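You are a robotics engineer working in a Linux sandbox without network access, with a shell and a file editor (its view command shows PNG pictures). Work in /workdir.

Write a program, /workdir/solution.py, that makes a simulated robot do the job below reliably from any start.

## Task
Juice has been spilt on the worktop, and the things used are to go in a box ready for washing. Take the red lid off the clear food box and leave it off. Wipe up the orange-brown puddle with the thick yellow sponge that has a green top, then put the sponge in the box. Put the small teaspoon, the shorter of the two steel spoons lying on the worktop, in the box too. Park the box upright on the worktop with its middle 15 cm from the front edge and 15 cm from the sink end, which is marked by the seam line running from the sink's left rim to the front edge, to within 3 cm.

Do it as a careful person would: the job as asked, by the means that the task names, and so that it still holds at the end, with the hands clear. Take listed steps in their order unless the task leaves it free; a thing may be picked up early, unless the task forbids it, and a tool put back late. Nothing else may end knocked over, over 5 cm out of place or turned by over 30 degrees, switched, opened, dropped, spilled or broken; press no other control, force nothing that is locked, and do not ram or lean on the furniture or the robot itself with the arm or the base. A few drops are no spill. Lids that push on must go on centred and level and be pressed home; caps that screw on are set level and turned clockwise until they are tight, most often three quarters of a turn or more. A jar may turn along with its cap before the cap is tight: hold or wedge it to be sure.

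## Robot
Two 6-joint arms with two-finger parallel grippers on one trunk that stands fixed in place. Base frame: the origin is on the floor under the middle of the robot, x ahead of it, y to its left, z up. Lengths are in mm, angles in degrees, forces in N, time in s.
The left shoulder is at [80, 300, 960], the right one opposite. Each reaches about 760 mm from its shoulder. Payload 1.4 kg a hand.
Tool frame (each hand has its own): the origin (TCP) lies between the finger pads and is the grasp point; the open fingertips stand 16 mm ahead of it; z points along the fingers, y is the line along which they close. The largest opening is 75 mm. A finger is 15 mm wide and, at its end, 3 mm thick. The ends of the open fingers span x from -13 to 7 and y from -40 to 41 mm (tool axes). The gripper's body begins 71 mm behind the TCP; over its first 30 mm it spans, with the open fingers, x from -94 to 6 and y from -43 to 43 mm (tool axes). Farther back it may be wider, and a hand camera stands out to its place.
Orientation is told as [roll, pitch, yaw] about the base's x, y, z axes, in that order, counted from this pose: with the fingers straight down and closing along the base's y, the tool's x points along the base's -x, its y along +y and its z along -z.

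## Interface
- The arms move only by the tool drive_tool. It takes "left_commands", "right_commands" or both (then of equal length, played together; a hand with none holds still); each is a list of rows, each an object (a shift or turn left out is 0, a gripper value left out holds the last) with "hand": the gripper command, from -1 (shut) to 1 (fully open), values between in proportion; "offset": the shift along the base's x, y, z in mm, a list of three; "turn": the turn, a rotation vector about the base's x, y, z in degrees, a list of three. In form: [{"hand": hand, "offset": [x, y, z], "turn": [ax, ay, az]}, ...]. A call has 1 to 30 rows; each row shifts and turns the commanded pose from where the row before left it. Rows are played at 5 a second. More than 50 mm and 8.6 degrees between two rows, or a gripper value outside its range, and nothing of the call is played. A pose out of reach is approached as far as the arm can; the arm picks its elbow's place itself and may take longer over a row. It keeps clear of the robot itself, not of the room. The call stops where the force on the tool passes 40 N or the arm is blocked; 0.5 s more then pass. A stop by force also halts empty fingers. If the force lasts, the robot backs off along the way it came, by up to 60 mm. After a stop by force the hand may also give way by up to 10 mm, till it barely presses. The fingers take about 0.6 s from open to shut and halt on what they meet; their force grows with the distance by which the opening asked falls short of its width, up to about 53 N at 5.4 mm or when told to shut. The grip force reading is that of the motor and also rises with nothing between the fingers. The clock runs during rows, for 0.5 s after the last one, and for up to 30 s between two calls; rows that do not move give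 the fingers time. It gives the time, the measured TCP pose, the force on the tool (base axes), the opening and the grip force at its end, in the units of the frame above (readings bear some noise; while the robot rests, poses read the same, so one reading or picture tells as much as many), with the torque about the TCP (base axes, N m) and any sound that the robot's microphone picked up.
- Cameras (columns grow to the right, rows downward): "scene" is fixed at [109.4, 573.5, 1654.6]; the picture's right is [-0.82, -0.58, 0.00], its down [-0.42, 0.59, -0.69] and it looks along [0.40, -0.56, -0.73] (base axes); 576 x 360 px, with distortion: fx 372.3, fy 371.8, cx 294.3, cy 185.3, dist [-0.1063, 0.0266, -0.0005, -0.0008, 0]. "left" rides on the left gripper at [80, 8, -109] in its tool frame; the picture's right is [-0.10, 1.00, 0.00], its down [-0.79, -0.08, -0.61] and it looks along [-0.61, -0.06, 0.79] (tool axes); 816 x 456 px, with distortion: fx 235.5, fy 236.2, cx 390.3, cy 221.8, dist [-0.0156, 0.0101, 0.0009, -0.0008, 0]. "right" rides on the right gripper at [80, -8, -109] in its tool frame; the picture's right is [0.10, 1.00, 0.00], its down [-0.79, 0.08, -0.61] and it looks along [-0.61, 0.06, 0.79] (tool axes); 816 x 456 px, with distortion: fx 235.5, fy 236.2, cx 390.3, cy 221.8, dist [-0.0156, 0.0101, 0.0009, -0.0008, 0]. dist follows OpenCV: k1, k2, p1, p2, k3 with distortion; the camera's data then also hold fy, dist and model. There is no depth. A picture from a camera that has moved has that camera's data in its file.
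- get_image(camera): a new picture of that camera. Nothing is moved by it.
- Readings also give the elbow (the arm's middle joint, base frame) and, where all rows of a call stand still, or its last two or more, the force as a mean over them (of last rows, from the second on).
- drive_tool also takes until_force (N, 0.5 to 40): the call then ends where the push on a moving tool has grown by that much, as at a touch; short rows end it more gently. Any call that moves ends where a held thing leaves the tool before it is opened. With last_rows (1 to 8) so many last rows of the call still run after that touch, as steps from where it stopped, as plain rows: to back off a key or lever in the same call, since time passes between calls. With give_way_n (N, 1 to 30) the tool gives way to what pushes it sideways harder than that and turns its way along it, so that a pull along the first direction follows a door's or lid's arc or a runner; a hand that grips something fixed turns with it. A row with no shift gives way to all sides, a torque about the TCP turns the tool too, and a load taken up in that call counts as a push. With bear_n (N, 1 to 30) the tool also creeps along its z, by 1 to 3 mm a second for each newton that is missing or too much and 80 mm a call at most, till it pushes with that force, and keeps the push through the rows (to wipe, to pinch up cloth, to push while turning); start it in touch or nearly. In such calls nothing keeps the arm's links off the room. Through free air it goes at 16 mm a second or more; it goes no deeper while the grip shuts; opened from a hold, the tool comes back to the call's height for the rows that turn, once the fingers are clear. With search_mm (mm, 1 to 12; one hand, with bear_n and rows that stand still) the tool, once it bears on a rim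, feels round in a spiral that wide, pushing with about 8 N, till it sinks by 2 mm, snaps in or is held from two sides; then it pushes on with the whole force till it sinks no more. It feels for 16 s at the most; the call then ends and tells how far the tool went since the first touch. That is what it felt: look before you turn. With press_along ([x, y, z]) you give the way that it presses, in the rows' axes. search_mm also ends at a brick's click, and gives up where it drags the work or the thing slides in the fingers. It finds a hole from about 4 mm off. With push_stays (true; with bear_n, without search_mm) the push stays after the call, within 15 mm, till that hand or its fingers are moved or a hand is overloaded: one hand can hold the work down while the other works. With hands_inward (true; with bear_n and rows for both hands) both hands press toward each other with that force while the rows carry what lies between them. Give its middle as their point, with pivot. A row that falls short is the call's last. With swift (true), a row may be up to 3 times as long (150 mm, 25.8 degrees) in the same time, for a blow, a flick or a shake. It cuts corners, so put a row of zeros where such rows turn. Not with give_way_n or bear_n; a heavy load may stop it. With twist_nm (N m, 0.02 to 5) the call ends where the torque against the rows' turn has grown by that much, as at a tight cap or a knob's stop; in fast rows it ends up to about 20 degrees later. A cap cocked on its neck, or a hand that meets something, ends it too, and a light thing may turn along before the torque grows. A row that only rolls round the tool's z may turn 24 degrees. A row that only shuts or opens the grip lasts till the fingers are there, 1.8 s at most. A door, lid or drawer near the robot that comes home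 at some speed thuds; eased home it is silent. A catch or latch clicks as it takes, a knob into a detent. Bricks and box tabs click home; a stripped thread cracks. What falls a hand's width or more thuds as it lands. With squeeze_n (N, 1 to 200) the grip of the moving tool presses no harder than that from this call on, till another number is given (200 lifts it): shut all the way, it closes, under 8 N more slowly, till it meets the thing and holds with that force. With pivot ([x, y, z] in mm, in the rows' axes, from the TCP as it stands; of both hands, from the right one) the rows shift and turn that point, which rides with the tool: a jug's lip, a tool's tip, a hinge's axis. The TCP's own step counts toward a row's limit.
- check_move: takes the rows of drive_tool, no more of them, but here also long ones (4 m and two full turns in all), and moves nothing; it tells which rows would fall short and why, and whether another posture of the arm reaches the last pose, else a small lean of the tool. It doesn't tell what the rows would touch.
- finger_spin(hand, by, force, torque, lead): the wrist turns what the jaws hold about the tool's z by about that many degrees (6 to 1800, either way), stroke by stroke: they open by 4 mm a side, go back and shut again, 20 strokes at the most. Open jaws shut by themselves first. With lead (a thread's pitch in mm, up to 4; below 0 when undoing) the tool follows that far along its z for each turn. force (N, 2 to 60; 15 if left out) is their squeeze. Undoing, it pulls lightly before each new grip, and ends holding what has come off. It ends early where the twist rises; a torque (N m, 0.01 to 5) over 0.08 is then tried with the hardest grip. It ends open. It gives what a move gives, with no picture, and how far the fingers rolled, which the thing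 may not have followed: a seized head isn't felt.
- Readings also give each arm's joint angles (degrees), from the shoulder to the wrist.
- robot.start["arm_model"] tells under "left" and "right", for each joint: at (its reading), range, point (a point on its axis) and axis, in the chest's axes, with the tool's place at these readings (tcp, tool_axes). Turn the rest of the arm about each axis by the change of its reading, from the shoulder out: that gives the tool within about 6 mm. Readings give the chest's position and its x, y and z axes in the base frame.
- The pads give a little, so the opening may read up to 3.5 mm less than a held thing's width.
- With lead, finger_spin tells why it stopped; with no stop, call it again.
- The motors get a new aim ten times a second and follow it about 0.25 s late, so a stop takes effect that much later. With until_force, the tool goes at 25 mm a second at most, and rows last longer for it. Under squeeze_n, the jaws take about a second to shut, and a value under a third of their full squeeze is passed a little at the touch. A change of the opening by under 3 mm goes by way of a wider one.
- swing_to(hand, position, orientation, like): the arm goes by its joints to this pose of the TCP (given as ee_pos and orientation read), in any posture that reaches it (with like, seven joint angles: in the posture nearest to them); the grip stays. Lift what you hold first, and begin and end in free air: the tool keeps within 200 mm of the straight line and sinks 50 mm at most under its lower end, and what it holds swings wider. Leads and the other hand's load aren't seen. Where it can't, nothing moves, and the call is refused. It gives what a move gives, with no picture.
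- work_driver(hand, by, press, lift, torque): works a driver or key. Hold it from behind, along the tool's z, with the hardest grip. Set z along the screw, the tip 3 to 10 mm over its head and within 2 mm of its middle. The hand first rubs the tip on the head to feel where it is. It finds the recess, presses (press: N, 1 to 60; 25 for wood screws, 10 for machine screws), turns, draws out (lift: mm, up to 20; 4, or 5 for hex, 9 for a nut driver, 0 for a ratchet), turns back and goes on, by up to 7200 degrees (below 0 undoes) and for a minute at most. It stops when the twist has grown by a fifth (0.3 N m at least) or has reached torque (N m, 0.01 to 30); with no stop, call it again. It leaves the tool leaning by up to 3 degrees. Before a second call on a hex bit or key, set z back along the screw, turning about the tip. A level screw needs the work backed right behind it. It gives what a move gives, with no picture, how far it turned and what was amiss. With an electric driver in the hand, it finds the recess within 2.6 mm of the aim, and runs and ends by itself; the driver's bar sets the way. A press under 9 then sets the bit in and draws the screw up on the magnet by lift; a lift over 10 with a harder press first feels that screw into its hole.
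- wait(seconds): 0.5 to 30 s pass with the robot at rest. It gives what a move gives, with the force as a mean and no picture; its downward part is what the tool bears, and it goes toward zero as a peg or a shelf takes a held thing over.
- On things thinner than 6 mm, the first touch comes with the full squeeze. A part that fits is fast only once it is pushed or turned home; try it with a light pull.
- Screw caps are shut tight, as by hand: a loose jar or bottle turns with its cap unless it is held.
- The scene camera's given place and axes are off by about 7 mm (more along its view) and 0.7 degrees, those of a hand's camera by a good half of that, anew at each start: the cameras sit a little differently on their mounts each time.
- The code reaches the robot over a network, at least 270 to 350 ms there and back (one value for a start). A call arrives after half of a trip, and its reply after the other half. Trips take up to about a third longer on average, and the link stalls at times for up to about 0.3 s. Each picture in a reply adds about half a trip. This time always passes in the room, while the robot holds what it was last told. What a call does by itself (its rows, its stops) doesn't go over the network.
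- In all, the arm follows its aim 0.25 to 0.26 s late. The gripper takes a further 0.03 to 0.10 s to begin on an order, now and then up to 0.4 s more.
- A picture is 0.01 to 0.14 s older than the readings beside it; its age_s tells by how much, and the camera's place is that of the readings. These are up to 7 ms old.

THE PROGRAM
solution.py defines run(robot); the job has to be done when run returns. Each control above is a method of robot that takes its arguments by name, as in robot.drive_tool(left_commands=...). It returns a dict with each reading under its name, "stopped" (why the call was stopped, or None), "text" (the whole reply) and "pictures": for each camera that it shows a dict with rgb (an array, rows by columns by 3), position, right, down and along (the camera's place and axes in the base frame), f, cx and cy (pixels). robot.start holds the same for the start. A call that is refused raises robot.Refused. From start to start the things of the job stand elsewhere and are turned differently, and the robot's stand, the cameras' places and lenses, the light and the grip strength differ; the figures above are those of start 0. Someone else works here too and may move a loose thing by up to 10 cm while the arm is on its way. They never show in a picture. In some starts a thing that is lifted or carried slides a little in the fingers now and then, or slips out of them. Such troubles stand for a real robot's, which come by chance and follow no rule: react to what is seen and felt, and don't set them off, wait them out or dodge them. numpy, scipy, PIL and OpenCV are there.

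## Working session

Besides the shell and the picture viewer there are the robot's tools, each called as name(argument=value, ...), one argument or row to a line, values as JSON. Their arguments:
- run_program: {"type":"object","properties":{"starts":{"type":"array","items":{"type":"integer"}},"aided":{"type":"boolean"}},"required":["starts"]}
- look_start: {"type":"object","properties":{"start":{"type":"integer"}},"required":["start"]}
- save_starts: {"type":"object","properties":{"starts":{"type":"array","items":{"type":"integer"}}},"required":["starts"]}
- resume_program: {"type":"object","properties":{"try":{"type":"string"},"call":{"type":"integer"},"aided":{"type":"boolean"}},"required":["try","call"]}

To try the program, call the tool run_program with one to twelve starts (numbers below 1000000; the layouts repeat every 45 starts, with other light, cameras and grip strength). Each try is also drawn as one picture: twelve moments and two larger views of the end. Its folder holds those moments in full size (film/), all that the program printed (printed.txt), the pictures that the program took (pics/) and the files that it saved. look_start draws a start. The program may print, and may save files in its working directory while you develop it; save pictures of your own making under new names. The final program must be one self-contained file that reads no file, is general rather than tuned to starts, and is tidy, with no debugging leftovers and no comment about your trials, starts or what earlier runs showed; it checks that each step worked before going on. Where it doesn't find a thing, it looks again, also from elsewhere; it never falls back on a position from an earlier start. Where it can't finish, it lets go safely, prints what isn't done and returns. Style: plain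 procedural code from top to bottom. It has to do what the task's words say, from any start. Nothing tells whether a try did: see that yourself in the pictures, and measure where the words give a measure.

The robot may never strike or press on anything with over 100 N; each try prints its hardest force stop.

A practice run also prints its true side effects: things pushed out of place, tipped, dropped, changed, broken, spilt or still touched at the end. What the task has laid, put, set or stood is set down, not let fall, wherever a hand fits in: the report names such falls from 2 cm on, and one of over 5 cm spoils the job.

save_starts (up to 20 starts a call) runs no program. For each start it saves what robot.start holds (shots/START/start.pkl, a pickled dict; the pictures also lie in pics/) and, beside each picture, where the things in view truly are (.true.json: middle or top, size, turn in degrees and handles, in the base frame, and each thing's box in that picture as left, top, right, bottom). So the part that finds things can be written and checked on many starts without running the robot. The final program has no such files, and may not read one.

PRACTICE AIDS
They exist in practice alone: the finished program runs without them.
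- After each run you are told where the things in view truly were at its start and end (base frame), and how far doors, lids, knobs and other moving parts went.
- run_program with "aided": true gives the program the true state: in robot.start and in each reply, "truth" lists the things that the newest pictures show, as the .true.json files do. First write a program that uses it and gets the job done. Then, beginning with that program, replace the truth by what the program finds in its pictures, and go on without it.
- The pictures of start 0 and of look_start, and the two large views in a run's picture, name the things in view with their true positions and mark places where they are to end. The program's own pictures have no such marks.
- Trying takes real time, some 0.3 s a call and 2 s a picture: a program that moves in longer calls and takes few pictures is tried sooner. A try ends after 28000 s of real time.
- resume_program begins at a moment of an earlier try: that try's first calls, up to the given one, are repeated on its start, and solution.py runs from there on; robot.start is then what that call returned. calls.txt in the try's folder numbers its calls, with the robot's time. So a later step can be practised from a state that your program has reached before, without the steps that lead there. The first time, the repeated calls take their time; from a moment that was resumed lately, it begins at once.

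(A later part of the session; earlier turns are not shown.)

View /workdir/v/a.png

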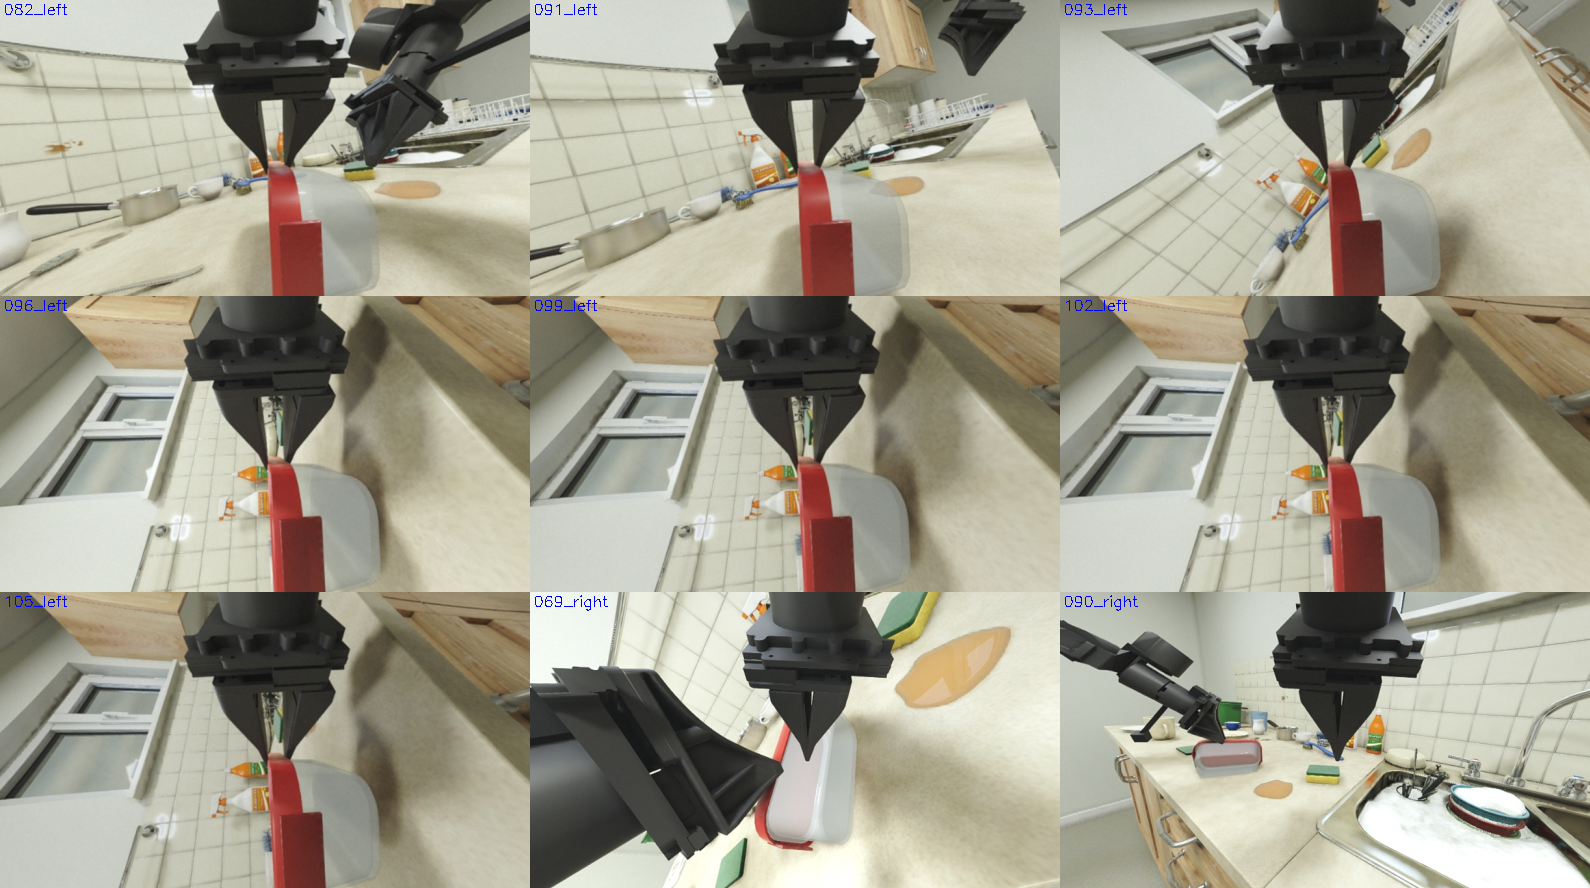

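```bash
cd /workdir/dev; ls; cat m2.py; cat mk.sh
```

```text
common.py
dbg.py
e.py
geo.py
kin.py
l1.py
lib0.py
m1.py
m2.py
mk.sh
sheet.py
t1.py
t2.py
t3.py
t4.py
t5.py
t6.py
t7.py
t8.py
t9.py
v1.py
v2.py
vis0.py
import cv2
import numpy as np
from scipy.ndimage import map_coordinates
from scipy.optimize import least_squares
from scipy.spatial.transform import Rotation

TOP = 900.0
UP = np.array([0.0, 0.0, 1.0])
DOWN_POSE = np.diag([-1.0, 1.0, -1.0])
BASE = {"left": np.array([60.0, 300.0, 960.0]), "right": np.array([60.0, -300.0, 960.0])}
WRIST = np.array([-44.0, 0.0, -166.5])
SHOULDER, UPPER_ARM, FOREARM, WRIST_LINK, ELBOW_BEND = 20.0, 264.0, 252.2, 74.0, 13.8
STICTION = np.array([0.18, 0.62, 0.5, 0.3, 0.37, 0.32])
STIFFNESS = np.array([80.0, 80.0, 80.0, 11.0, 11.0, 11.0])
STATE = {"aim": {}, "mount": {}, "twist": {}}


def turn(axis, degrees):
    return Rotation.from_rotvec(np.asarray(axis, float) * degrees, degrees=True).as_matrix()


def heading(degrees):
    return np.array([np.cos(np.radians(degrees)), np.sin(np.radians(degrees)), 0.0])


def hand_axes(azimuth, tilt, roll=0.0):
    return turn(UP, azimuth) @ turn([0, 1, 0], -tilt) @ DOWN_POSE @ turn(UP, roll)


def inverse(side, p, axes):
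    wrist = np.asarray(p) + axes @ WRIST - BASE[side]
    azimuth = np.degrees(np.arctan2(wrist[1], wrist[0]))
    out, along = heading(azimuth), axes[:, 2]
    yaw = np.degrees(np.arcsin(np.clip(along @ np.cross(UP, out), -1, 1)))
    pitch = np.arctan2(along @ out, along[2]) % (2 * np.pi)
    r = wrist @ out - SHOULDER - WRIST_LINK * np.sin(pitch)
    h = wrist[2] - WRIST_LINK * np.cos(pitch)
    span = np.hypot(r, h)
    bend = np.arccos(np.clip((span ** 2 - UPPER_ARM ** 2 - FOREARM ** 2) / (2 * UPPER_ARM * FOREARM), -1, 1))
    lift = np.degrees(np.arctan2(r, h) - np.arctan2(FOREARM * np.sin(bend), UPPER_ARM + FOREARM * np.cos(bend)))
    elbow = np.degrees(bend) + ELBOW_BEND
    x0 = out * np.cos(pitch) - UP * np.sin(pitch)
    roll = np.degrees(np.arctan2(axes[:, 0] @ np.cross(along, x0), axes[:, 0] @ x0))
    return np.array([azimuth, lift, elbow, np.degrees(pitch) - lift - elbow, yaw, roll]), UPPER_ARM + FOREARM - span


def forward(side, q):
    out = heading(q[0])
    lift, fore, pitch, yaw, roll = np.radians([q[1], q[1] + q[2] - ELBOW_BEND, q[1] + q[2] + q[3], q[4], q[5]])
    links = np.array([UPPER_ARM, FOREARM, WRIST_LINK])
    wrist = BASE[side] + out * (SHOULDER + links @ np.sin([lift, fore, pitch])) + UP * (links @ np.cos([lift, fore, pitch]))
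    along = np.cos(yaw) * (out * np.sin(pitch) + UP * np.cos(pitch)) + np.cross(UP, out) * np.sin(yaw)
    x0 = out * np.cos(pitch) - UP * np.sin(pitch)
    x = x0 * np.cos(roll) + np.cross(along, x0) * np.sin(roll)
    axes = np.column_stack([x, np.cross(along, x), along])
    return wrist - axes @ WRIST, axes


def reachable(side, p, axes, spare=8.0):
    q, left = inverse(side, p, axes)
    return left > spare and abs(q[3]) < 84 and abs(q[4]) < 80 and abs(q[5]) < 113 and q[1] < 113 and q[2] < 168


def read_pose(side):
    reply = STATE["reply"]
    axes = Rotation.from_euler("xyz", reply[side + "_orientation"], degrees=True).as_matrix() @ DOWN_POSE
    return np.array(reply[side + "_ee_pos"], float), axes


def pose(side):
    p, axes = read_pose(side)
    return p, STATE["twist"][side] @ axes


def joints(side):
    return inverse(side, *read_pose(side))[0]


def opening(side):
    return STATE["reply"][side + "_opening"]


def rows_through(poses):
    return [{"offset": (p1 - p0).tolist(), "turn": Rotation.from_matrix(r1 @ r0.T).as_rotvec(degrees=True).tolist()}
            for (p0, r0), (p1, r1) in zip(poses, poses[1:])]


def play(side, rows, **options):
    for first in range(0, len(rows), 30):
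        STATE["reply"] = STATE["robot"].drive_tool(**{side + "_commands": rows[first:first + 30]}, **options)
        if STATE["reply"]["stopped"]:
            STATE["aim"][side] = joints(side)
            return False
    return True


def steer(side, targets, step, width=None, **options):
    """Take the motors' aim through the given joint angles."""
    rows = []
    for target in targets:
        aim, STATE["aim"][side] = STATE["aim"][side], target
        fine = rows_through([forward(side, q) for q in np.linspace(aim, target, 13)])
        pace = max(max(np.linalg.norm(r["offset"]) / step, np.linalg.norm(r["turn"]) / min(7.5, step / 2)) for r in fine)
        rows += rows_through([forward(side, q) for q in np.linspace(aim, target, int(12 * pace) + 2)])
    if width is not None:
        rows[0]["hand"] = width / 37.5 - 1
    return play(side, rows, **options)


def solve(side, p, axes):
    return inverse(side, p, STATE["twist"][side].T @ axes)[0]


def trace(side, poses, step=35.0, **options):
    """Pass through the poses, aiming beyond each by the friction of the joints."""
    last, targets = joints(side), [STATE["aim"][side]]
    for p, axes in poses:
        goal = solve(side, p, axes)
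        targets.append(goal + np.where(np.abs(goal - last) > 0.08, np.sign(goal - last) * STICTION, targets[-1] - last))
        last = goal
    return steer(side, targets[1:], step, **options)


def move(side, p, axes=None, step=35.0, tries=1, **options):
    """Go to a pose in free air."""
    axes = pose(side)[1] if axes is None else axes
    for attempt in range(tries):
        if attempt and np.linalg.norm(pose(side)[0] - p) < 1.5:
            break
        if not trace(side, [(p, axes)], step, **options):
            return False
        STATE["aim"][side] = joints(side) + np.clip(STATE["aim"][side] - joints(side), -1.3 * STICTION, 1.3 * STICTION)
    return True


def loaded(side, q, force):
    """The aim at which the soft arm, standing at q, pushes with this force."""
    levers = np.array([forward(side, q + d)[0] - forward(side, q)[0] for d in 0.01 * np.eye(6)]) / np.radians(10)
    return q + np.degrees(levers @ np.asarray(force, float) / STIFFNESS)


def push(side, q, force, step=15.0):
    return steer(side, [loaded(side, q, force)], step)


def grip(side, width, squeeze=200):
    play(side, [{"hand": width / 37.5 - 1}, {}], squeeze_n=squeeze)
    return opening(side)
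cd /workdir/dev; cat "$@" > ../solution.py; python3 -m py_compile ../solution.py && echo built
```

```bash
cd /workdir/dev; cat v2.py; cat l1.py; cat dbg.py; cat e.py
```

```text
FINGERTIPS = np.array([[7, -39.2, 15], [7, 39.2, 15.0]])


def camera(picture):
    matrix = np.array([[picture["f"], 0, picture["cx"]], [0, picture.get("fy", picture["f"]), picture["cy"]], [0, 0, 1.0]])
    u, _, v = np.linalg.svd(np.array([picture["right"], picture["down"], picture["along"]], float).T)
    return {"rgb": np.ascontiguousarray(picture["rgb"]), "K": matrix, "dist": np.array(picture.get("dist", np.zeros(5)), float),
            "R": u @ v, "t": np.array(picture["position"], float)}


def undistort(cam, pixels):
    return cv2.undistortPoints(np.asarray(pixels, float).reshape(-1, 1, 2), cam["K"], cam["dist"]).reshape(-1, 2)


def rays(cam, pixels):
    flat = undistort(cam, pixels)
    d = np.c_[flat, np.ones(len(flat))] @ cam["R"].T
    return d / np.linalg.norm(d, axis=1)[:, None]


def on_plane(cam, pixels, z):
    d = rays(cam, pixels)
    return cam["t"] + d * ((z - cam["t"][2]) / np.minimum(d[:, 2:], -1e-3))


def project(cam, points):
    q = (np.asarray(points, float).reshape(-1, 3) - cam["t"]) @ cam["R"]
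    x, y = np.clip(q[:, :2] / np.maximum(q[:, 2:], 1e-3), -2.5, 2.5).T
    r = x * x + y * y
    k1, k2, p1, p2, k3 = cam["dist"]
    g = 1 + r * (k1 + r * (k2 + r * k3))
    flat = np.c_[x * g + 2 * p1 * x * y + p2 * (r + 2 * x * x), y * g + p1 * (r + 2 * y * y) + 2 * p2 * x * y]
    return flat * np.diag(cam["K"])[:2] + cam["K"][:2, 2]


def find_fingertips(cam, p, axes):
    grey = np.log(cv2.GaussianBlur(cam["rgb"].max(2).astype(np.float32), (0, 0), 0.7) + 15)
    shape = np.array([(-31, 35), (-21, 25), (-13, 15), (-8.7, 10), (-3.6, 3), (-2, 0.6), (0, 0), (2, 0.6), (3.3, 3),
                      (4.2, 6), (4.7, 10), (5, 15), (4.8, 25), (4.7, 35)])
    edge = np.vstack([np.linspace(a, b, 3, endpoint=False) for a, b in zip(shape, shape[1:])])
    tips = project(cam, p + FINGERTIPS @ axes.T)
    lean = 0.45 * np.arcsin((tips[1, 1] - tips[0, 1]) / np.linalg.norm(tips[1] - tips[0]))
    for k, sign in enumerate((1, -1)):
        outline = (edge * [sign, 1]) @ np.array([[np.cos(lean), np.sin(lean)], [-np.sin(lean), np.cos(lean)]])
        tangent = np.gradient(outline, axis=0)
        normal = 1.3 * sign * np.c_[tangent[:, 1], -tangent[:, 0]] / np.linalg.norm(tangent, axis=1)[:, None]
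        for span, step in ((16, 1), (1, 0.2)):
            d = np.arange(-span, span + 0.01, step)
            places = np.stack(np.meshgrid(d, d), -1).reshape(-1, 1, 2) + tips[k]
            outside, inside = (map_coordinates(grey, (places + outline + n).T[::-1], order=1) for n in (normal, -normal))
            tips[k] = places[np.minimum(outside - inside, 1.0).mean(0).argmax(), 0]
    return tips


def mount_error(cam, p, axes):
    across = [np.eye(3) - np.outer(d, d) for d in rays(cam, find_fingertips(cam, p, axes))]
    known = np.concatenate([a @ tip for a, tip in zip(across, p + FINGERTIPS @ axes.T - cam["t"])] + [np.zeros(3)])
    return axes.T @ np.linalg.lstsq(np.vstack(across + [0.05 * np.eye(3)]), known, rcond=None)[0]


def level(cam):
    grey = cv2.createCLAHE(2.5, (8, 5)).apply(cv2.GaussianBlur(cv2.cvtColor(cam["rgb"], cv2.COLOR_RGB2GRAY), (0, 0), 0.8))
    lines = cv2.createLineSegmentDetector().detect(grey)[0].reshape(-1, 4)
    length = np.linalg.norm(lines[:, :2] - lines[:, 2:], axis=1)
    dark = cv2.dilate((cv2.blur(cam["rgb"].max(2), (5, 5)) < 90).astype(np.uint8), np.ones((7, 7), np.uint8)) > 0
    middle = np.clip(((lines[:, :2] + lines[:, 2:]) / 2).astype(int), 0, np.array(grey.shape[::-1]) - 1)
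    keep = (length > 16) & ~dark[middle[:, 1], middle[:, 0]]
    a, b, length = rays(cam, lines[keep, :2]), rays(cam, lines[keep, 2:]), length[keep]
    normals, middles = (v / np.linalg.norm(v, axis=1)[:, None] for v in (np.cross(a, b), a + b))
    twist, noise, index = np.eye(3), np.hypot(0.004, 0.35 / length), np.arange(len(length))
    for wide in (0.09, 0.07, 0.05, 0.035, 0.025, 0.015, 0.01, 0.005, 0.003, 0, 0):
        n = normals @ twist.T
        lever = np.sqrt(1.02 - (middles @ twist.T) ** 2)
        axis = np.abs(n / lever).argmin(1)
        error = (n / lever)[index, axis]
        slope = np.cross(n, np.eye(3)[axis]) / lever[index, axis][:, None]
        weight = (length / 30 if wide > 0.02 else 1) / (1 + (error / np.hypot(wide, 2 * noise)) ** 2) ** 2 / np.hypot(noise, wide / 3) ** 2
        stiffness = slope.T @ (weight[:, None] * slope) + np.eye(3) / 0.05 ** 2
        pull = slope.T @ (weight * error) + Rotation.from_matrix(twist).as_rotvec() / 0.05 ** 2
        twist = Rotation.from_rotvec(-np.linalg.solve(stiffness, pull)).as_matrix() @ twist
    return twist, np.degrees(np.linalg.eigvalsh(stiffness).min() ** -0.5)


def look(name):
    cam = camera(STATE["robot"].get_image(camera=name)["pictures"][name])
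    twist, doubt = level(cam)
    if doubt < 0.3:
        STATE["twist"][name] = twist
    cam["doubt"] = doubt
    if name != "scene":
        p, axes = read_pose(name)
        cam["t"] = p + STATE["twist"][name] @ (cam["t"] + axes @ STATE["mount"][name] - p)
    cam["R"] = STATE["twist"][name] @ cam["R"]
    return cam


def ring(length, width, radius, z):
    angle = np.radians(np.linspace(0, 90, 6) + 90 * np.arange(4)[:, None]).ravel()
    corners = np.repeat([(1, 1), (-1, 1), (-1, -1), (1, -1)], 6, axis=0) * [length / 2 - radius, width / 2 - radius]
    return np.c_[corners + radius * np.c_[np.cos(angle), np.sin(angle)], np.full(24, z)]


def cuboid(xs, ys, zs):
    return np.array([[x, y, z] for x in xs for y in ys for z in zs], float)


LID = np.vstack([ring(171, 98, 30, -9.5), ring(171, 98, 30, 4), ring(166, 93, 27, 8.5), cuboid((-86, 86), (-22, 22), (-18, 3))])


def hull_distance(corners, points):
    hull = corners[cv2.convexHull(corners.astype(np.float32), returnPoints=False)[:, 0]]
    edge = np.roll(hull, -1, 0) - hull
    normal = np.c_[edge[:, 1], -edge[:, 0]] / np.maximum(np.linalg.norm(edge, axis=1), 1e-9)[:, None]
    return (points @ normal.T - (hull * normal).sum(1)).max(1)


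def fit_outline(cam, pixels, shape, centre, axes, give):
    """Shift and turn a convex shape till its outline runs through the pixels; give is the prior's spread."""
    seen = undistort(cam, pixels)

    def misfit(v):
        corners = (shape @ (turn(v[3:], 1) @ axes).T + centre + v[:3] - cam["t"]) @ cam["R"]
        gaps = hull_distance(corners[:, :2] / np.maximum(corners[:, 2:], 5), seen)
        return np.r_[gaps * cam["K"][0, 0] + 1.0, np.tile(v / give, 20)]

    v = np.zeros(6)
    for loss, scale in (("soft_l1", 3), ("cauchy", 1)):
        found = least_squares(misfit, v, loss=loss, f_scale=scale, x_scale=[1, 1, 1, 0.5, 0.5, 0.5], max_nfev=25)
        v = found.x
    return centre + v[:3], turn(v[3:], 1) @ axes, np.mean(np.abs(found.fun[:len(seen)]) < 1.5)


def red_mask(rgb):
    r, g, b = cv2.split(cv2.GaussianBlur(rgb.astype(np.float32), (0, 0), 0.6))
    return (r - g > 0.14 * r + 4) & (r > 55) & (g - b < 0.4 * (r - g))


def dark_mask(rgb):
    rgb = rgb.astype(int)
    return cv2.erode(((rgb.max(2) < 95) & (rgb.max(2) - rgb.min(2) < 24)).astype(np.uint8), np.ones((3, 3), np.uint8)) > 0


def free_outline(cam, mask):
    """The pixels on a patch's convex outline that neither a gripper nor the picture's border cuts off."""
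    pixels = np.vstack([c[:, 0] for c in cv2.findContours(mask.astype(np.uint8), cv2.RETR_EXTERNAL, cv2.CHAIN_APPROX_NONE)[0]])
    flat = undistort(cam, pixels) * cam["K"][0, 0]
    hidden = cv2.dilate(dark_mask(cam["rgb"]).astype(np.uint8), np.ones((7, 7), np.uint8)) > 0
    hidden[:2] = hidden[-2:] = hidden[:, :2] = hidden[:, -2:] = True
    return pixels[(hull_distance(flat, flat) > -2) & ~hidden[pixels[:, 1], pixels[:, 0]]]


def silhouette(cam, points):
    mask = np.zeros(cam["rgb"].shape[:2], np.uint8)
    cv2.fillConvexPoly(mask, cv2.convexHull(project(cam, points).round().astype(np.int32)), 1)
    return mask > 0


def see_lid(cam, centre, axes, give=(60, 60, 20, 0.7, 0.7, 30)):
    count, labels, stats, _ = cv2.connectedComponentsWithStats(red_mask(cam["rgb"]).astype(np.uint8))
    near = silhouette(cam, (LID * [1.3, 1.5, 2]) @ axes.T + centre)
    keep = [i for i in range(1, count) if stats[i, 4] > 60 and near[labels == i].mean() > 0.4]
    return fit_outline(cam, free_outline(cam, np.isin(labels, keep))[::2], LID, centre, axes, give)


def yaw_of(axes):
    return np.degrees(np.arctan2(axes[1, 0], axes[0, 0]))


def lid_pinch(edge):
    """Where the left hand holds a long edge of the lid, in the lid's own axes."""
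    return np.array([-28.0, edge * 51, 0]), hand_axes(-edge * 37, 84, -90 * edge)


def holding(centre, axes, hold):
    return centre + axes @ hold[0], axes @ hold[1]


def pinch_lid(centre, axes, edge):
    for away, rise, dip in ((70, 60, 19), (40, 8, 0), (22, 0, 0), (0, 0, 0)):
        axes = turn(UP, yaw_of(axes))
        p, hand = holding(centre + axes @ [-away / 2, edge * away, rise], axes, lid_pinch(edge))
        move("left", p, turn(np.cross(UP, hand[:, 2]), dip) @ hand, step=35 if away else 8, tries=1 if rise else 2, width=50)
        if away:
            centre, axes, score = see_lid(look("left"), centre, axes); print(centre, yaw_of(axes), score, joints('left'))
    state(); grip("left", 0); show('grip', 'left'); state()
    return centre, axes


def rolled(centre, yaw, angle, slide):
    """The lid's pose when the box is tipped to its left over its bottom edge, which slides back by a share of the way."""
    upright, axes = turn(UP, yaw), turn(UP, yaw) @ turn([1, 0, 0], -angle)
    way = (upright - axes) @ [0, 36, -59]
    return centre + way * [1 - slide, 1 - slide, 1], axes


import pickle
np.set_printoptions(precision=1, suppress=True, linewidth=200)
def show(tag, side):
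    r = STATE['reply']; p, a = pose(side)
    print('%-8s t=%.1f' % (tag, r['time']), side[0], p, 'z', np.round(a[:, 2], 2).tolist(), 'F', r[side + '_force'], 'T', r[side + '_torque'], 'op', r[side + '_opening'], r[side + '_gripper_force'], [l[:330] for l in r['text'].split('\n') if l.strip() and not l.startswith(('left_','right_','time','chest'))])
def truth(cam='scene'):
    return {t['name']: t for t in STATE['robot'].get_image(camera=cam).get('truth', [])}
def state(cam='scene', names=('lid', 'food box')):
    T = truth(cam); print('   TRUE', [(n, T[n]['centre'], T[n].get('yaw'), T[n].get('tilt')) for n in names if n in T]); return T
def begin(robot):
    STATE.update(robot=robot, reply=robot.start)
    STATE['twist']['scene'] = np.eye(3)
    for side in BASE:
        STATE['twist'][side] = np.eye(3); STATE['aim'][side] = joints(side)
        STATE['mount'][side] = mount_error(camera(robot.start['pictures'][side]), *read_pose(side))
def keep(name, **extra):
    pickle.dump(dict({k: v for k, v in STATE.items() if k not in ('robot', 'reply')}, **extra), open(name + '.pkl', 'wb'))
def restore(robot, path):
    STATE.update(pickle.load(open(path, 'rb'))); STATE.update(robot=robot, reply=robot.start)


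def run(robot):
    restore(robot,'/workdir/runs/032_start0/s.pkl')
    lid,yaw,c,B,R=[STATE[k] for k in ('lid','yaw','c','B','R')]
    spot=c+B@[0,-40,-38]-15*R[:,2]
    qr=solve('right',spot,R); ql=joints('left'); n=heading(yaw+90)
    for f in (8,14,20,25):
        push('right',qr,[0,0,-f]); show('press','right'); state()
    look('right')
    p,A=pose('left')
    ql2=solve('left',p,turn(heading(yaw),-12)@A)
    for f in (0,2,4,6,8,10):
        push('left',ql2,n*f); show('pull%d'%f,'left'); popped='pop' in STATE['reply']['text']; show('','right'); state()
        if popped: break
    look('left')
    push('left',ql,n*0); show('relax','left'); state()
    push('right',qr,[0,0,3]); show('unload','right'); state()
    move('right',spot-n*60+UP*60,R); move('right',[lid[0]-60,-330,1080],hand_axes(30,40,0)); state(); look('right'); look('left')
    keep('s')
    for angles in ((68,60,50,40),(30,20,10,0)):
        trace('left',[holding(*rolled(lid,yaw,a,0.5),lid_pinch(-1)) for a in angles],step=10); show('rolled','left'); look('left'); state()
    for z in (8,16,30):
        move('left',*holding(lid+UP*z,turn(UP,yaw),lid_pinch(-1)),step=6); show('lift','left'); look('left'); state()
```

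```bash
cd /workdir; sed -n '/^def run/,$p' runs/032_start0/solution.py; cat runs/032_start0/calls.txt | tail -70; cat dev/common.py; cat dev/sheet.py; cat dev/geo.py
```

```text
def run(robot):
    begin(robot)
    T={t['name']:t for t in robot.start['truth']}
    lid=np.array(T['lid']['centre'],float); home=lid.copy()
    for side,sg in (('left',1),('right',-1)):
        p=pose(side)[0]; move(side,[p[0],p[1],1030],hand_axes(0,25))
    lid,axes=pinch_lid(lid,np.eye(3),1)
    U=np.array([home[0]-120,home[1],lid[2]])
    trace('left',[holding(lid+(U-lid)*s,turn(UP,yaw_of(axes)*(1-s)-32*s),lid_pinch(1)) for s in (0.25,.5,.75,1)],step=14); show('slid','left'); state()
    grip('left',45); lid,axes=U,turn(UP,-32)
    p,A=pose('left'); move('left',p+axes@[-15,30,0],A); move('left',p+axes@[-30,40,110],hand_axes(-50,60,-60)); state()
    move('left',lid+axes@[-63,-100,120],hand_axes(0,55,60))
    lid,axes=pinch_lid(lid,axes,-1); yaw=yaw_of(axes)
    for angles in ((10,20,30,40),(50,60,68,76)):
        trace('left',[holding(*rolled(lid,yaw,a,0.5),lid_pinch(-1)) for a in angles],step=14); show('rolled','left'); look('left'); state()
    c,B=rolled(lid,yaw,76,0.5)
    move('left',*holding(c,B,lid_pinch(-1))); show('rolled','left'); look('left'); state()
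    R=hand_axes(yaw+95,48,90)
    for back,rise in ((50,70),(5,35),(0,14)):
        spot=c+B@[0,-40,-38]-15*R[:,2]
        move('right',spot-heading(yaw+90)*back+UP*rise,R,width=0,tries=1+(back==0)); show('above','right')
        c,B,score=see_lid(look('right'),c,B,(30,30,20,4,4,6)); print(c,yaw_of(B),B[:,2].round(2),score)
    state()
    keep('s',lid=lid,yaw=yaw,c=c,B=B,R=R)
1 1.9 s drive_tool
2 3.7 s drive_tool
3 7.0 s drive_tool
4 7.3 s get_image
5 9.1 s drive_tool
6 9.4 s get_image
7 10.8 s drive_tool
8 11.8 s drive_tool
9 12.2 s get_image
10 14.1 s drive_tool
11 15.2 s drive_tool
12 15.5 s get_image
13 17.2 s drive_tool
14 17.5 s get_image
15 20.3 s drive_tool
16 20.6 s get_image
17 22.3 s drive_tool
18 23.3 s drive_tool
19 25.4 s drive_tool
20 25.8 s get_image
21 29.9 s drive_tool
22 31.7 s drive_tool
23 32.1 s get_image
24 33.8 s drive_tool
25 34.1 s get_image
26 35.4 s drive_tool
27 36.5 s drive_tool
28 36.9 s get_image
29 38.8 s drive_tool
30 39.9 s drive_tool
31 40.2 s get_image
32 42.1 s drive_tool
33 42.5 s get_image
34 45.1 s drive_tool
35 45.5 s get_image
36 46.0 s get_image
37 48.6 s drive_tool
38 49.0 s get_image
39 49.6 s get_image
40 50.8 s drive_tool
41 51.1 s get_image
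42 51.7 s get_image
43 55.1 s drive_tool
44 55.5 s get_image
45 57.0 s drive_tool
46 57.4 s get_image
47 58.7 s drive_tool
48 59.0 s get_image
49 59.6 s get_image
import pickle, json, numpy as np, cv2
def load(s):
    d=pickle.load(open(f'/workdir/shots/{s}/start.pkl','rb'))
    return d
def truth(s):
    T={}
    for c in ('left','right','scene'):
        for t in json.load(open(f'/workdir/shots/{s}/pics/000_{c}.true.json'))['things']:
            T[t['name']]=t
    return T
def save(name,rgb): cv2.imwrite(f'/workdir/v/{name}.png',np.ascontiguousarray(rgb[...,::-1]))
def shot(path):
    d=json.load(open(path[:-4]+'.json')); d['rgb']=np.ascontiguousarray(cv2.imread(path)[...,::-1]); return d
import sys,glob,cv2,numpy as np
# sheet.py run pattern cols scale [x0 y0 x1 y1]
run=sorted(glob.glob(f'/workdir/runs/{sys.argv[1]}*'))[-1]
fs=[]
for pat in sys.argv[2].split(','): fs+=sorted(glob.glob(f'{run}/pics/*{pat}*.png'))
fs=[f for f in fs if '/000_' not in f]
cols=int(sys.argv[3]); sc=float(sys.argv[4]); ims=[]
for f in fs:
    im=cv2.imread(f)
    if 'scene' not in f: im=im[::-1,::-1]
    else: im=cv2.copyMakeBorder(cv2.resize(im,(730,456)),0,0,43,43,cv2.BORDER_CONSTANT)
    if len(sys.argv)>5: x0,y0,x1,y1=map(int,sys.argv[5:9]); im=im[y0:y1,x0:x1]
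    im=cv2.resize(im,None,fx=sc,fy=sc,interpolation=cv2.INTER_CUBIC if sc>1 else cv2.INTER_AREA).copy(); cv2.putText(im,f.split('/')[-1][:-4],(3,14),0,.5,(255,0,0),1); ims.append(im)
while len(ims)%cols: ims.append(ims[0]*0)
cv2.imwrite('/workdir/v/a.png',np.vstack([np.hstack(ims[i:i+cols]) for i in range(0,len(ims),cols)])); print(len(fs))
exec(open('m1.py').read())
from scipy.spatial import cKDTree
np.set_printoptions(precision=1,suppress=True,linewidth=200)
def box(xs,ys,zs,st=8):
    g=[np.linspace(a,b,max(2,int(abs(b-a)/st)+1)) for a,b in (xs,ys,zs)]
    return np.stack(np.meshgrid(*g),-1).reshape(-1,3)
def hand(op):
    P=[box((-94,10),(-45,45),(-105,-71)),box((-76,-12),(-32,32),(-200,-105)),box((62,100),(-28,28),(-130,-95)),np.linspace([0,0,-120],[80,0,-115],12)]
    for z in np.linspace(15,-71,14):
        x0=np.interp(-z,[-15,60],[-5,-85]); x1=np.interp(-z,[-15,60],[8,21]); t=np.interp(-z,[-15,60],[3,35])
        for s in (1,-1): P.append(box((x0,x1),(s*op/2,s*min(op/2+t,max(45,op/2+8))),(z,z)))
    return np.vstack(P)
def margin(side,p,A):
    q,sp=inverse(side,p,A)
    return min(sp/2,88-abs(q[3]),86-abs(q[4]),118-abs(q[5]))
def gap(p1,A1,o1,p2,A2,o2,skip=0):
    a=hand(o1); b=hand(o2); a=a[a[:,2]<-skip]; b=b[b[:,2]<-skip]
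    return cKDTree(a@A1.T+p1).query(b@A2.T+p2)[0].min()
```

```bash
cd /workdir; cat runs/034*/printed.txt | cut -c1-420; cat runs/032_start0/printed.txt | cut -c1-300 | tail -22
```

```text
press    t=61.7 r [501.6  33.7 986.2] z [0.28, 0.68, -0.68] F [2.1, -0.3, 8.7] T [-0.03, -0.11, -0.08] op 0.0 39.0 ["right joints allow a turn about the tool's z of: [60.0, -180.0]"]
   TRUE [('lid', [531.0, 88.0, 950.0], -33.0, 77), ('food box', [516.0, 64.0, 944.0], -33.0, 77)]
press    t=63.7 r [500.6  33.9 982.7] z [0.29, 0.68, -0.67] F [3.3, 1.0, 13.5] T [0.0, -0.21, -0.1] op 0.0 38.7 ["right joints allow a turn about the tool's z of: [60.0, -180.0]"]
   TRUE [('lid', [531.0, 89.0, 949.0], -33.0, 76), ('food box', [515.0, 65.0, 942.0], -33.0, 76)]
press    t=66.2 r [501.3  36.7 988.6] z [0.28, 0.7, -0.66] F [0.5, -0.9, 0.8] T [0.13, -0.01, -0.02] op 0.0 39.5 ["right joints allow a turn about the tool's z of: [60.0, -180.0]", 'stops so far: 1', 'stopped in row 3 (right hand): the arm was blocked (hand on something outside); the commanded pose is now the measured one']
   TRUE [('lid', [531.0, 90.0, 949.0], -33.0, 76), ('food box', [516.0, 66.0, 942.0], -33.0, 76)]
press    t=70.5 r [501.4  37.  986.7] z [0.28, 0.7, -0.66] F [-4.1, -1.3, 0.5] T [0.11, -0.12, 0.07] op 0.0 39.5 ["right joints allow a turn about the tool's z of: [60.0, -180.0]", 'stops so far: 2', 'stopped in row 12 (right hand): the arm was blocked (hand on something outside); the commanded pose is now the measured one']
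   TRUE [('lid', [531.0, 90.0, 949.0], -33.0, 76), ('food box', [516.0, 66.0, 942.0], -33.0, 76)]
pull0    t=72.9 l [ 508.2   99.9 1013.4] z [0.7, -0.38, -0.6] F [2.5, -1.2, 1.4] T [0.59, 0.02, -0.05] op 15.6 52.9 ["left joints allow a turn about the tool's z of: [110.0, -120.0]", 'stops so far: 2']
         t=72.9 r [504.2  39.7 991.2] z [0.29, 0.71, -0.64] F [-1.2, -0.6, 2.2] T [0.07, -0.04, 0.02] op 0.0 39.2 ["left joints allow a turn about the tool's z of: [110.0, -120.0]", 'stops so far: 2']
   TRUE [('lid', [533.0, 94.0, 949.0], -33.0, 84), ('food box', [518.0, 69.0, 946.0], -33.0, 83)]
pull2    t=74.5 l [ 508.8  101.  1013.1] z [0.7, -0.38, -0.61] F [-7.0, 2.2, -2.2] T [0.33, -0.01, -0.19] op 15.6 52.5 ["left joints allow a turn about the tool's z of: [110.0, -130.0]", 'stops so far: 2']
         t=74.5 r [504.3  39.7 991.3] z [0.29, 0.71, -0.64] F [-1.6, -0.4, 2.3] T [0.07, -0.01, 0.03] op 0.0 39.6 ["left joints allow a turn about the tool's z of: [110.0, -130.0]", 'stops so far: 2']
   TRUE [('lid', [533.0, 94.0, 949.0], -33.0, 84), ('food box', [518.0, 69.0, 946.0], -33.0, 84)]
pull4    t=76.1 l [ 509.7  103.1 1013.4] z [0.71, -0.37, -0.6] F [-3.7, -2.7, -2.0] T [0.21, -0.03, 0.0] op 15.6 53.3 ["left joints allow a turn about the tool's z of: [110.0, -130.0]", 'stops so far: 2']
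         t=76.1 r [504.5  39.7 991.4] z [0.29, 0.71, -0.64] F [-2.8, 0.5, 2.1] T [0.01, -0.05, 0.0] op 0.0 39.3 ["left joints allow a turn about the tool's z of: [110.0, -130.0]", 'stops so far: 2']
   TRUE [('lid', [534.0, 95.0, 949.0], -32.0, 84), ('food box', [518.0, 70.0, 946.0], -32.0, 84)]
pull6    t=77.7 l [ 517.8  122.  1013.6] z [0.73, -0.32, -0.6] F [0.9, 0.0, 1.7] T [-0.1, 0.03, -0.12] op 15.6 52.5 ["left joints allow a turn about the tool's z of: [110.0, -130.0]", 'stops so far: 2']
         t=77.7 r [501.6  36.1 986.1] z [0.28, 0.69, -0.67] F [-1.3, -0.4, 1.6] T [0.13, -0.01, 0.05] op 0.0 38.7 ["left joints allow a turn about the tool's z of: [110.0, -130.0]", 'stops so far: 2']
   TRUE [('lid', [543.0, 117.0, 949.0], -28.0, 83), ('food box', [529.0, 91.0, 946.0], -28.0, 83)]
pull8    t=79.3 l [ 521.4  130.6 1013.3] z [0.75, -0.27, -0.6] F [-2.9, 0.2, -0.9] T [-0.1, 0.0, -0.07] op 15.6 53.4 ["left joints allow a turn about the tool's z of: [110.0, -130.0]", 'stops so far: 2']
         t=79.3 r [500.8  35.1 984.8] z [0.28, 0.68, -0.67] F [-1.7, -0.8, 0.3] T [0.13, -0.04, 0.01] op 0.0 39.7 ["left joints allow a turn about the tool's z of: [110.0, -130.0]", 'stops so far: 2']
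   TRUE [('lid', [547.0, 127.0, 950.0], -26.0, 82), ('food box', [534.0, 101.0, 946.0], -26.0, 82)]
pull10   t=80.9 l [ 526.1  143.1 1013.2] z [0.76, -0.23, -0.6] F [-2.4, 0.4, 0.5] T [-0.05, 0.04, -0.04] op 15.6 53.2 ["left joints allow a turn about the tool's z of: [110.0, -130.0]", 'stops so far: 2']
         t=80.9 r [500.7  35.1 984.6] z [0.28, 0.68, -0.68] F [0.4, -0.4, 1.9] T [0.11, -0.02, 0.01] op 0.0 39.4 ["left joints allow a turn about the tool's z of: [110.0, -130.0]", 'stops so far: 2']
   TRUE [('lid', [553.0, 142.0, 950.0], -24.0, 81), ('food box', [541.0, 116.0, 945.0], -24.0, 81)]
relax    t=83.8 l [ 507.9   93.1 1012.7] z [0.74, -0.31, -0.6] F [5.3, -0.9, 1.8] T [0.01, 0.09, -0.04] op 15.6 52.6 ["left joints allow a turn about the tool's z of: [100.0, -130.0]", 'stops so far: 2']
   TRUE [('lid', [538.0, 96.0, 950.0], -32.0, 76), ('food box', [523.0, 72.0, 943.0], -32.0, 76)]
unload   t=85.7 r [501.3  33.8 985.9] z [0.28, 0.68, -0.68] F [5.1, 1.8, -0.8] T [0.0, 0.07, -0.06] op 0.0 39.9 ["right joints allow a turn about the tool's z of: [60.0, -180.0]", 'stops so far: 2']
   TRUE [('lid', [538.0, 96.0, 950.0], -32.0, 76), ('food box', [523.0, 72.0, 943.0], -32.0, 76)]
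   TRUE [('lid', [538.0, 96.0, 950.0], -32.0, 76), ('food box', [523.0, 72.0, 943.0], -32.0, 76)]
rolled   t=95.1 l [ 482.7   44.8 1013.5] z [0.9, -0.03, -0.44] F [-0.6, -0.1, 3.0] T [-0.17, -0.02, -0.1] op 15.6 53.3 ["left joints allow a turn about the tool's z of: [80.0, -150.0]", 'stops so far: 2']
   TRUE [('lid', [529.0, 71.0, 969.0], -32.0, 41), ('food box', [518.0, 56.0, 947.0], -32.0, 41)]
rolled   t=99.3 l [464.4  16.  971.4] z [0.99, 0.16, -0.07] F [-1.3, 2.8, 5.0] T [0.03, -0.17, -0.14] op 15.6 53.5 ["left joints allow a turn about the tool's z of: [30.0, -200.0]", 'stops so far: 2']
   TRUE [('lid', [520.0, 54.0, 963.0], -29.0, 3), ('food box', [519.0, 54.0, 934.0], -29.0, 3)]
lift     t=102.0 l [464.8  15.9 975.8] z [0.98, 0.16, -0.08] F [0.9, 0.1, -2.2] T [-0.04, -0.11, -0.06] op 15.6 53.0 ["left joints allow a turn about the tool's z of: [30.0, -200.0]", 'stops so far: 2']
   TRUE [('lid', [519.0, 54.0, 965.0], -29.0, 5), ('food box', [517.0, 55.0, 936.0], -29.0, 5)]
lift     t=104.4 l [460.   15.5 978.5] z [0.98, 0.16, -0.11] F [1.1, 0.8, -2.8] T [-0.05, -0.08, -0.07] op 15.6 53.1 ["left joints allow a turn about the tool's z of: [40.0, -190.0]", 'stops so far: 2']
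   TRUE [('lid', [514.0, 55.0, 967.0], -28.0, 6), ('food box', [511.0, 55.0, 938.0], -28.0, 6)]
lift     t=107.0 l [459.   13.9 988.7] z [0.98, 0.16, -0.12] F [0.9, 0.4, -6.5] T [-0.04, 0.0, 0.06] op 15.6 53.0 ["left joints allow a turn about the tool's z of: [40.0, -190.0]", 'stops so far: 2']
   TRUE [('lid', [513.0, 53.0, 976.0], -29.0, 7), ('food box', [510.0, 54.0, 948.0], -29.0, 7)]
slid     t=20.3 l [506.9 105.8 974.4] z [0.36, -0.93, -0.1] F [0.0, -0.7, -2.4] T [-0.23, -0.1, 0.11] op 15.7 53.0  []
   TRUE [('lid', [512.0, 44.0, 963.0], -29.0, 4), ('food box', [511.0, 46.0, 934.0], -29.0, 4)]
   TRUE [('lid', [510.0, 45.0, 959.0], -29.0, 0), ('food box', [510.0, 45.0, 930.0], -29.0, 0)]
[507.4  39.1 963.6] -28.41197069320907 1.0 [-65.6  22.2  95.2  22.   60.6  44.7]
[507.8  44.2 966.5] -29.04850638340571 0.9552238805970149 [-62.3  35.5 108.3 -35.7  68.9  71.4]
[508.5  45.5 967.4] -27.826984930752886 0.9470588235294117 [-59.   35.3 111.8 -41.5  65.9  74.4]
   TRUE [('lid', [511.0, 47.0, 959.0], -30.0, 0), ('food box', [511.0, 47.0, 930.0], -30.0, 0)]
grip     t=42.1 l [459.8  13.4 972.6] z [0.98, 0.16, -0.09] F [1.2, -1.5, -0.9] T [0.14, -0.17, -0.04] op 15.9 53.2  []
   TRUE [('lid', [513.0, 49.0, 963.0], -30.0, 3), ('food box', [512.0, 49.0, 934.0], -30.0, 3)]
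rolled   t=45.1 l [ 480.6   46.4 1013.7] z [0.89, -0.01, -0.45] F [-0.4, -1.1, -2.3] T [0.0, -0.22, 0.03] op 15.7 52.5  []
   TRUE [('lid', [525.0, 74.0, 969.0], -31.0, 41), ('food box', [515.0, 57.0, 947.0], -31.0, 41)]
rolled   t=48.6 l [ 502.9   87.5 1013.2] z [0.74, -0.33, -0.59] F [1.9, -1.0, 0.6] T [0.28, 0.03, 0.02] op 15.6 53.2  []
   TRUE [('lid', [532.0, 87.0, 951.0], -32.0, 77), ('food box', [517.0, 62.0, 944.0], -32.0, 77)]
rolled   t=50.8 l [ 501.3   85.8 1013.4] z [0.73, -0.33, -0.59] F [2.5, -1.4, 2.4] T [0.23, 0.11, 0.05] op 15.6 53.0  []
   TRUE [('lid', [532.0, 86.0, 951.0], -33.0, 77), ('food box', [517.0, 62.0, 944.0], -33.0, 77)]
above    t=55.1 r [ 481.4  -13.2 1067.6] z [0.29, 0.69, -0.67] F [-10.3, -3.4, -5.9] T [0.03, -0.09, 0.05] op 0.0 39.1  []
[533.8  85.9 950. ] -31.14250951945839 [0.5 0.8 0.3] 0.9577464788732394
above    t=57.0 r [ 502.5   32.1 1024.3] z [0.29, 0.69, -0.67] F [-8.6, -3.1, -2.4] T [-0.02, 0.05, 0.03] op 0.0 39.2  []
[533.1  85.1 950.1] -31.91744822888908 [0.5 0.8 0.3] 0.8939393939393939
above    t=58.7 r [ 504.    35.8 1003.8] z [0.28, 0.69, -0.67] F [5.6, 2.2, 1.6] T [-0.03, 0.08, 0.0] op 0.0 39.5  []
[532.1  84.4 950.6] -32.49546582585063 [0.5 0.8 0.2] 0.9302325581395349
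   TRUE [('lid', [531.0, 86.0, 951.0], -33.0, 77), ('food box', [516.0, 62.0, 944.0], -33.0, 77)]
```

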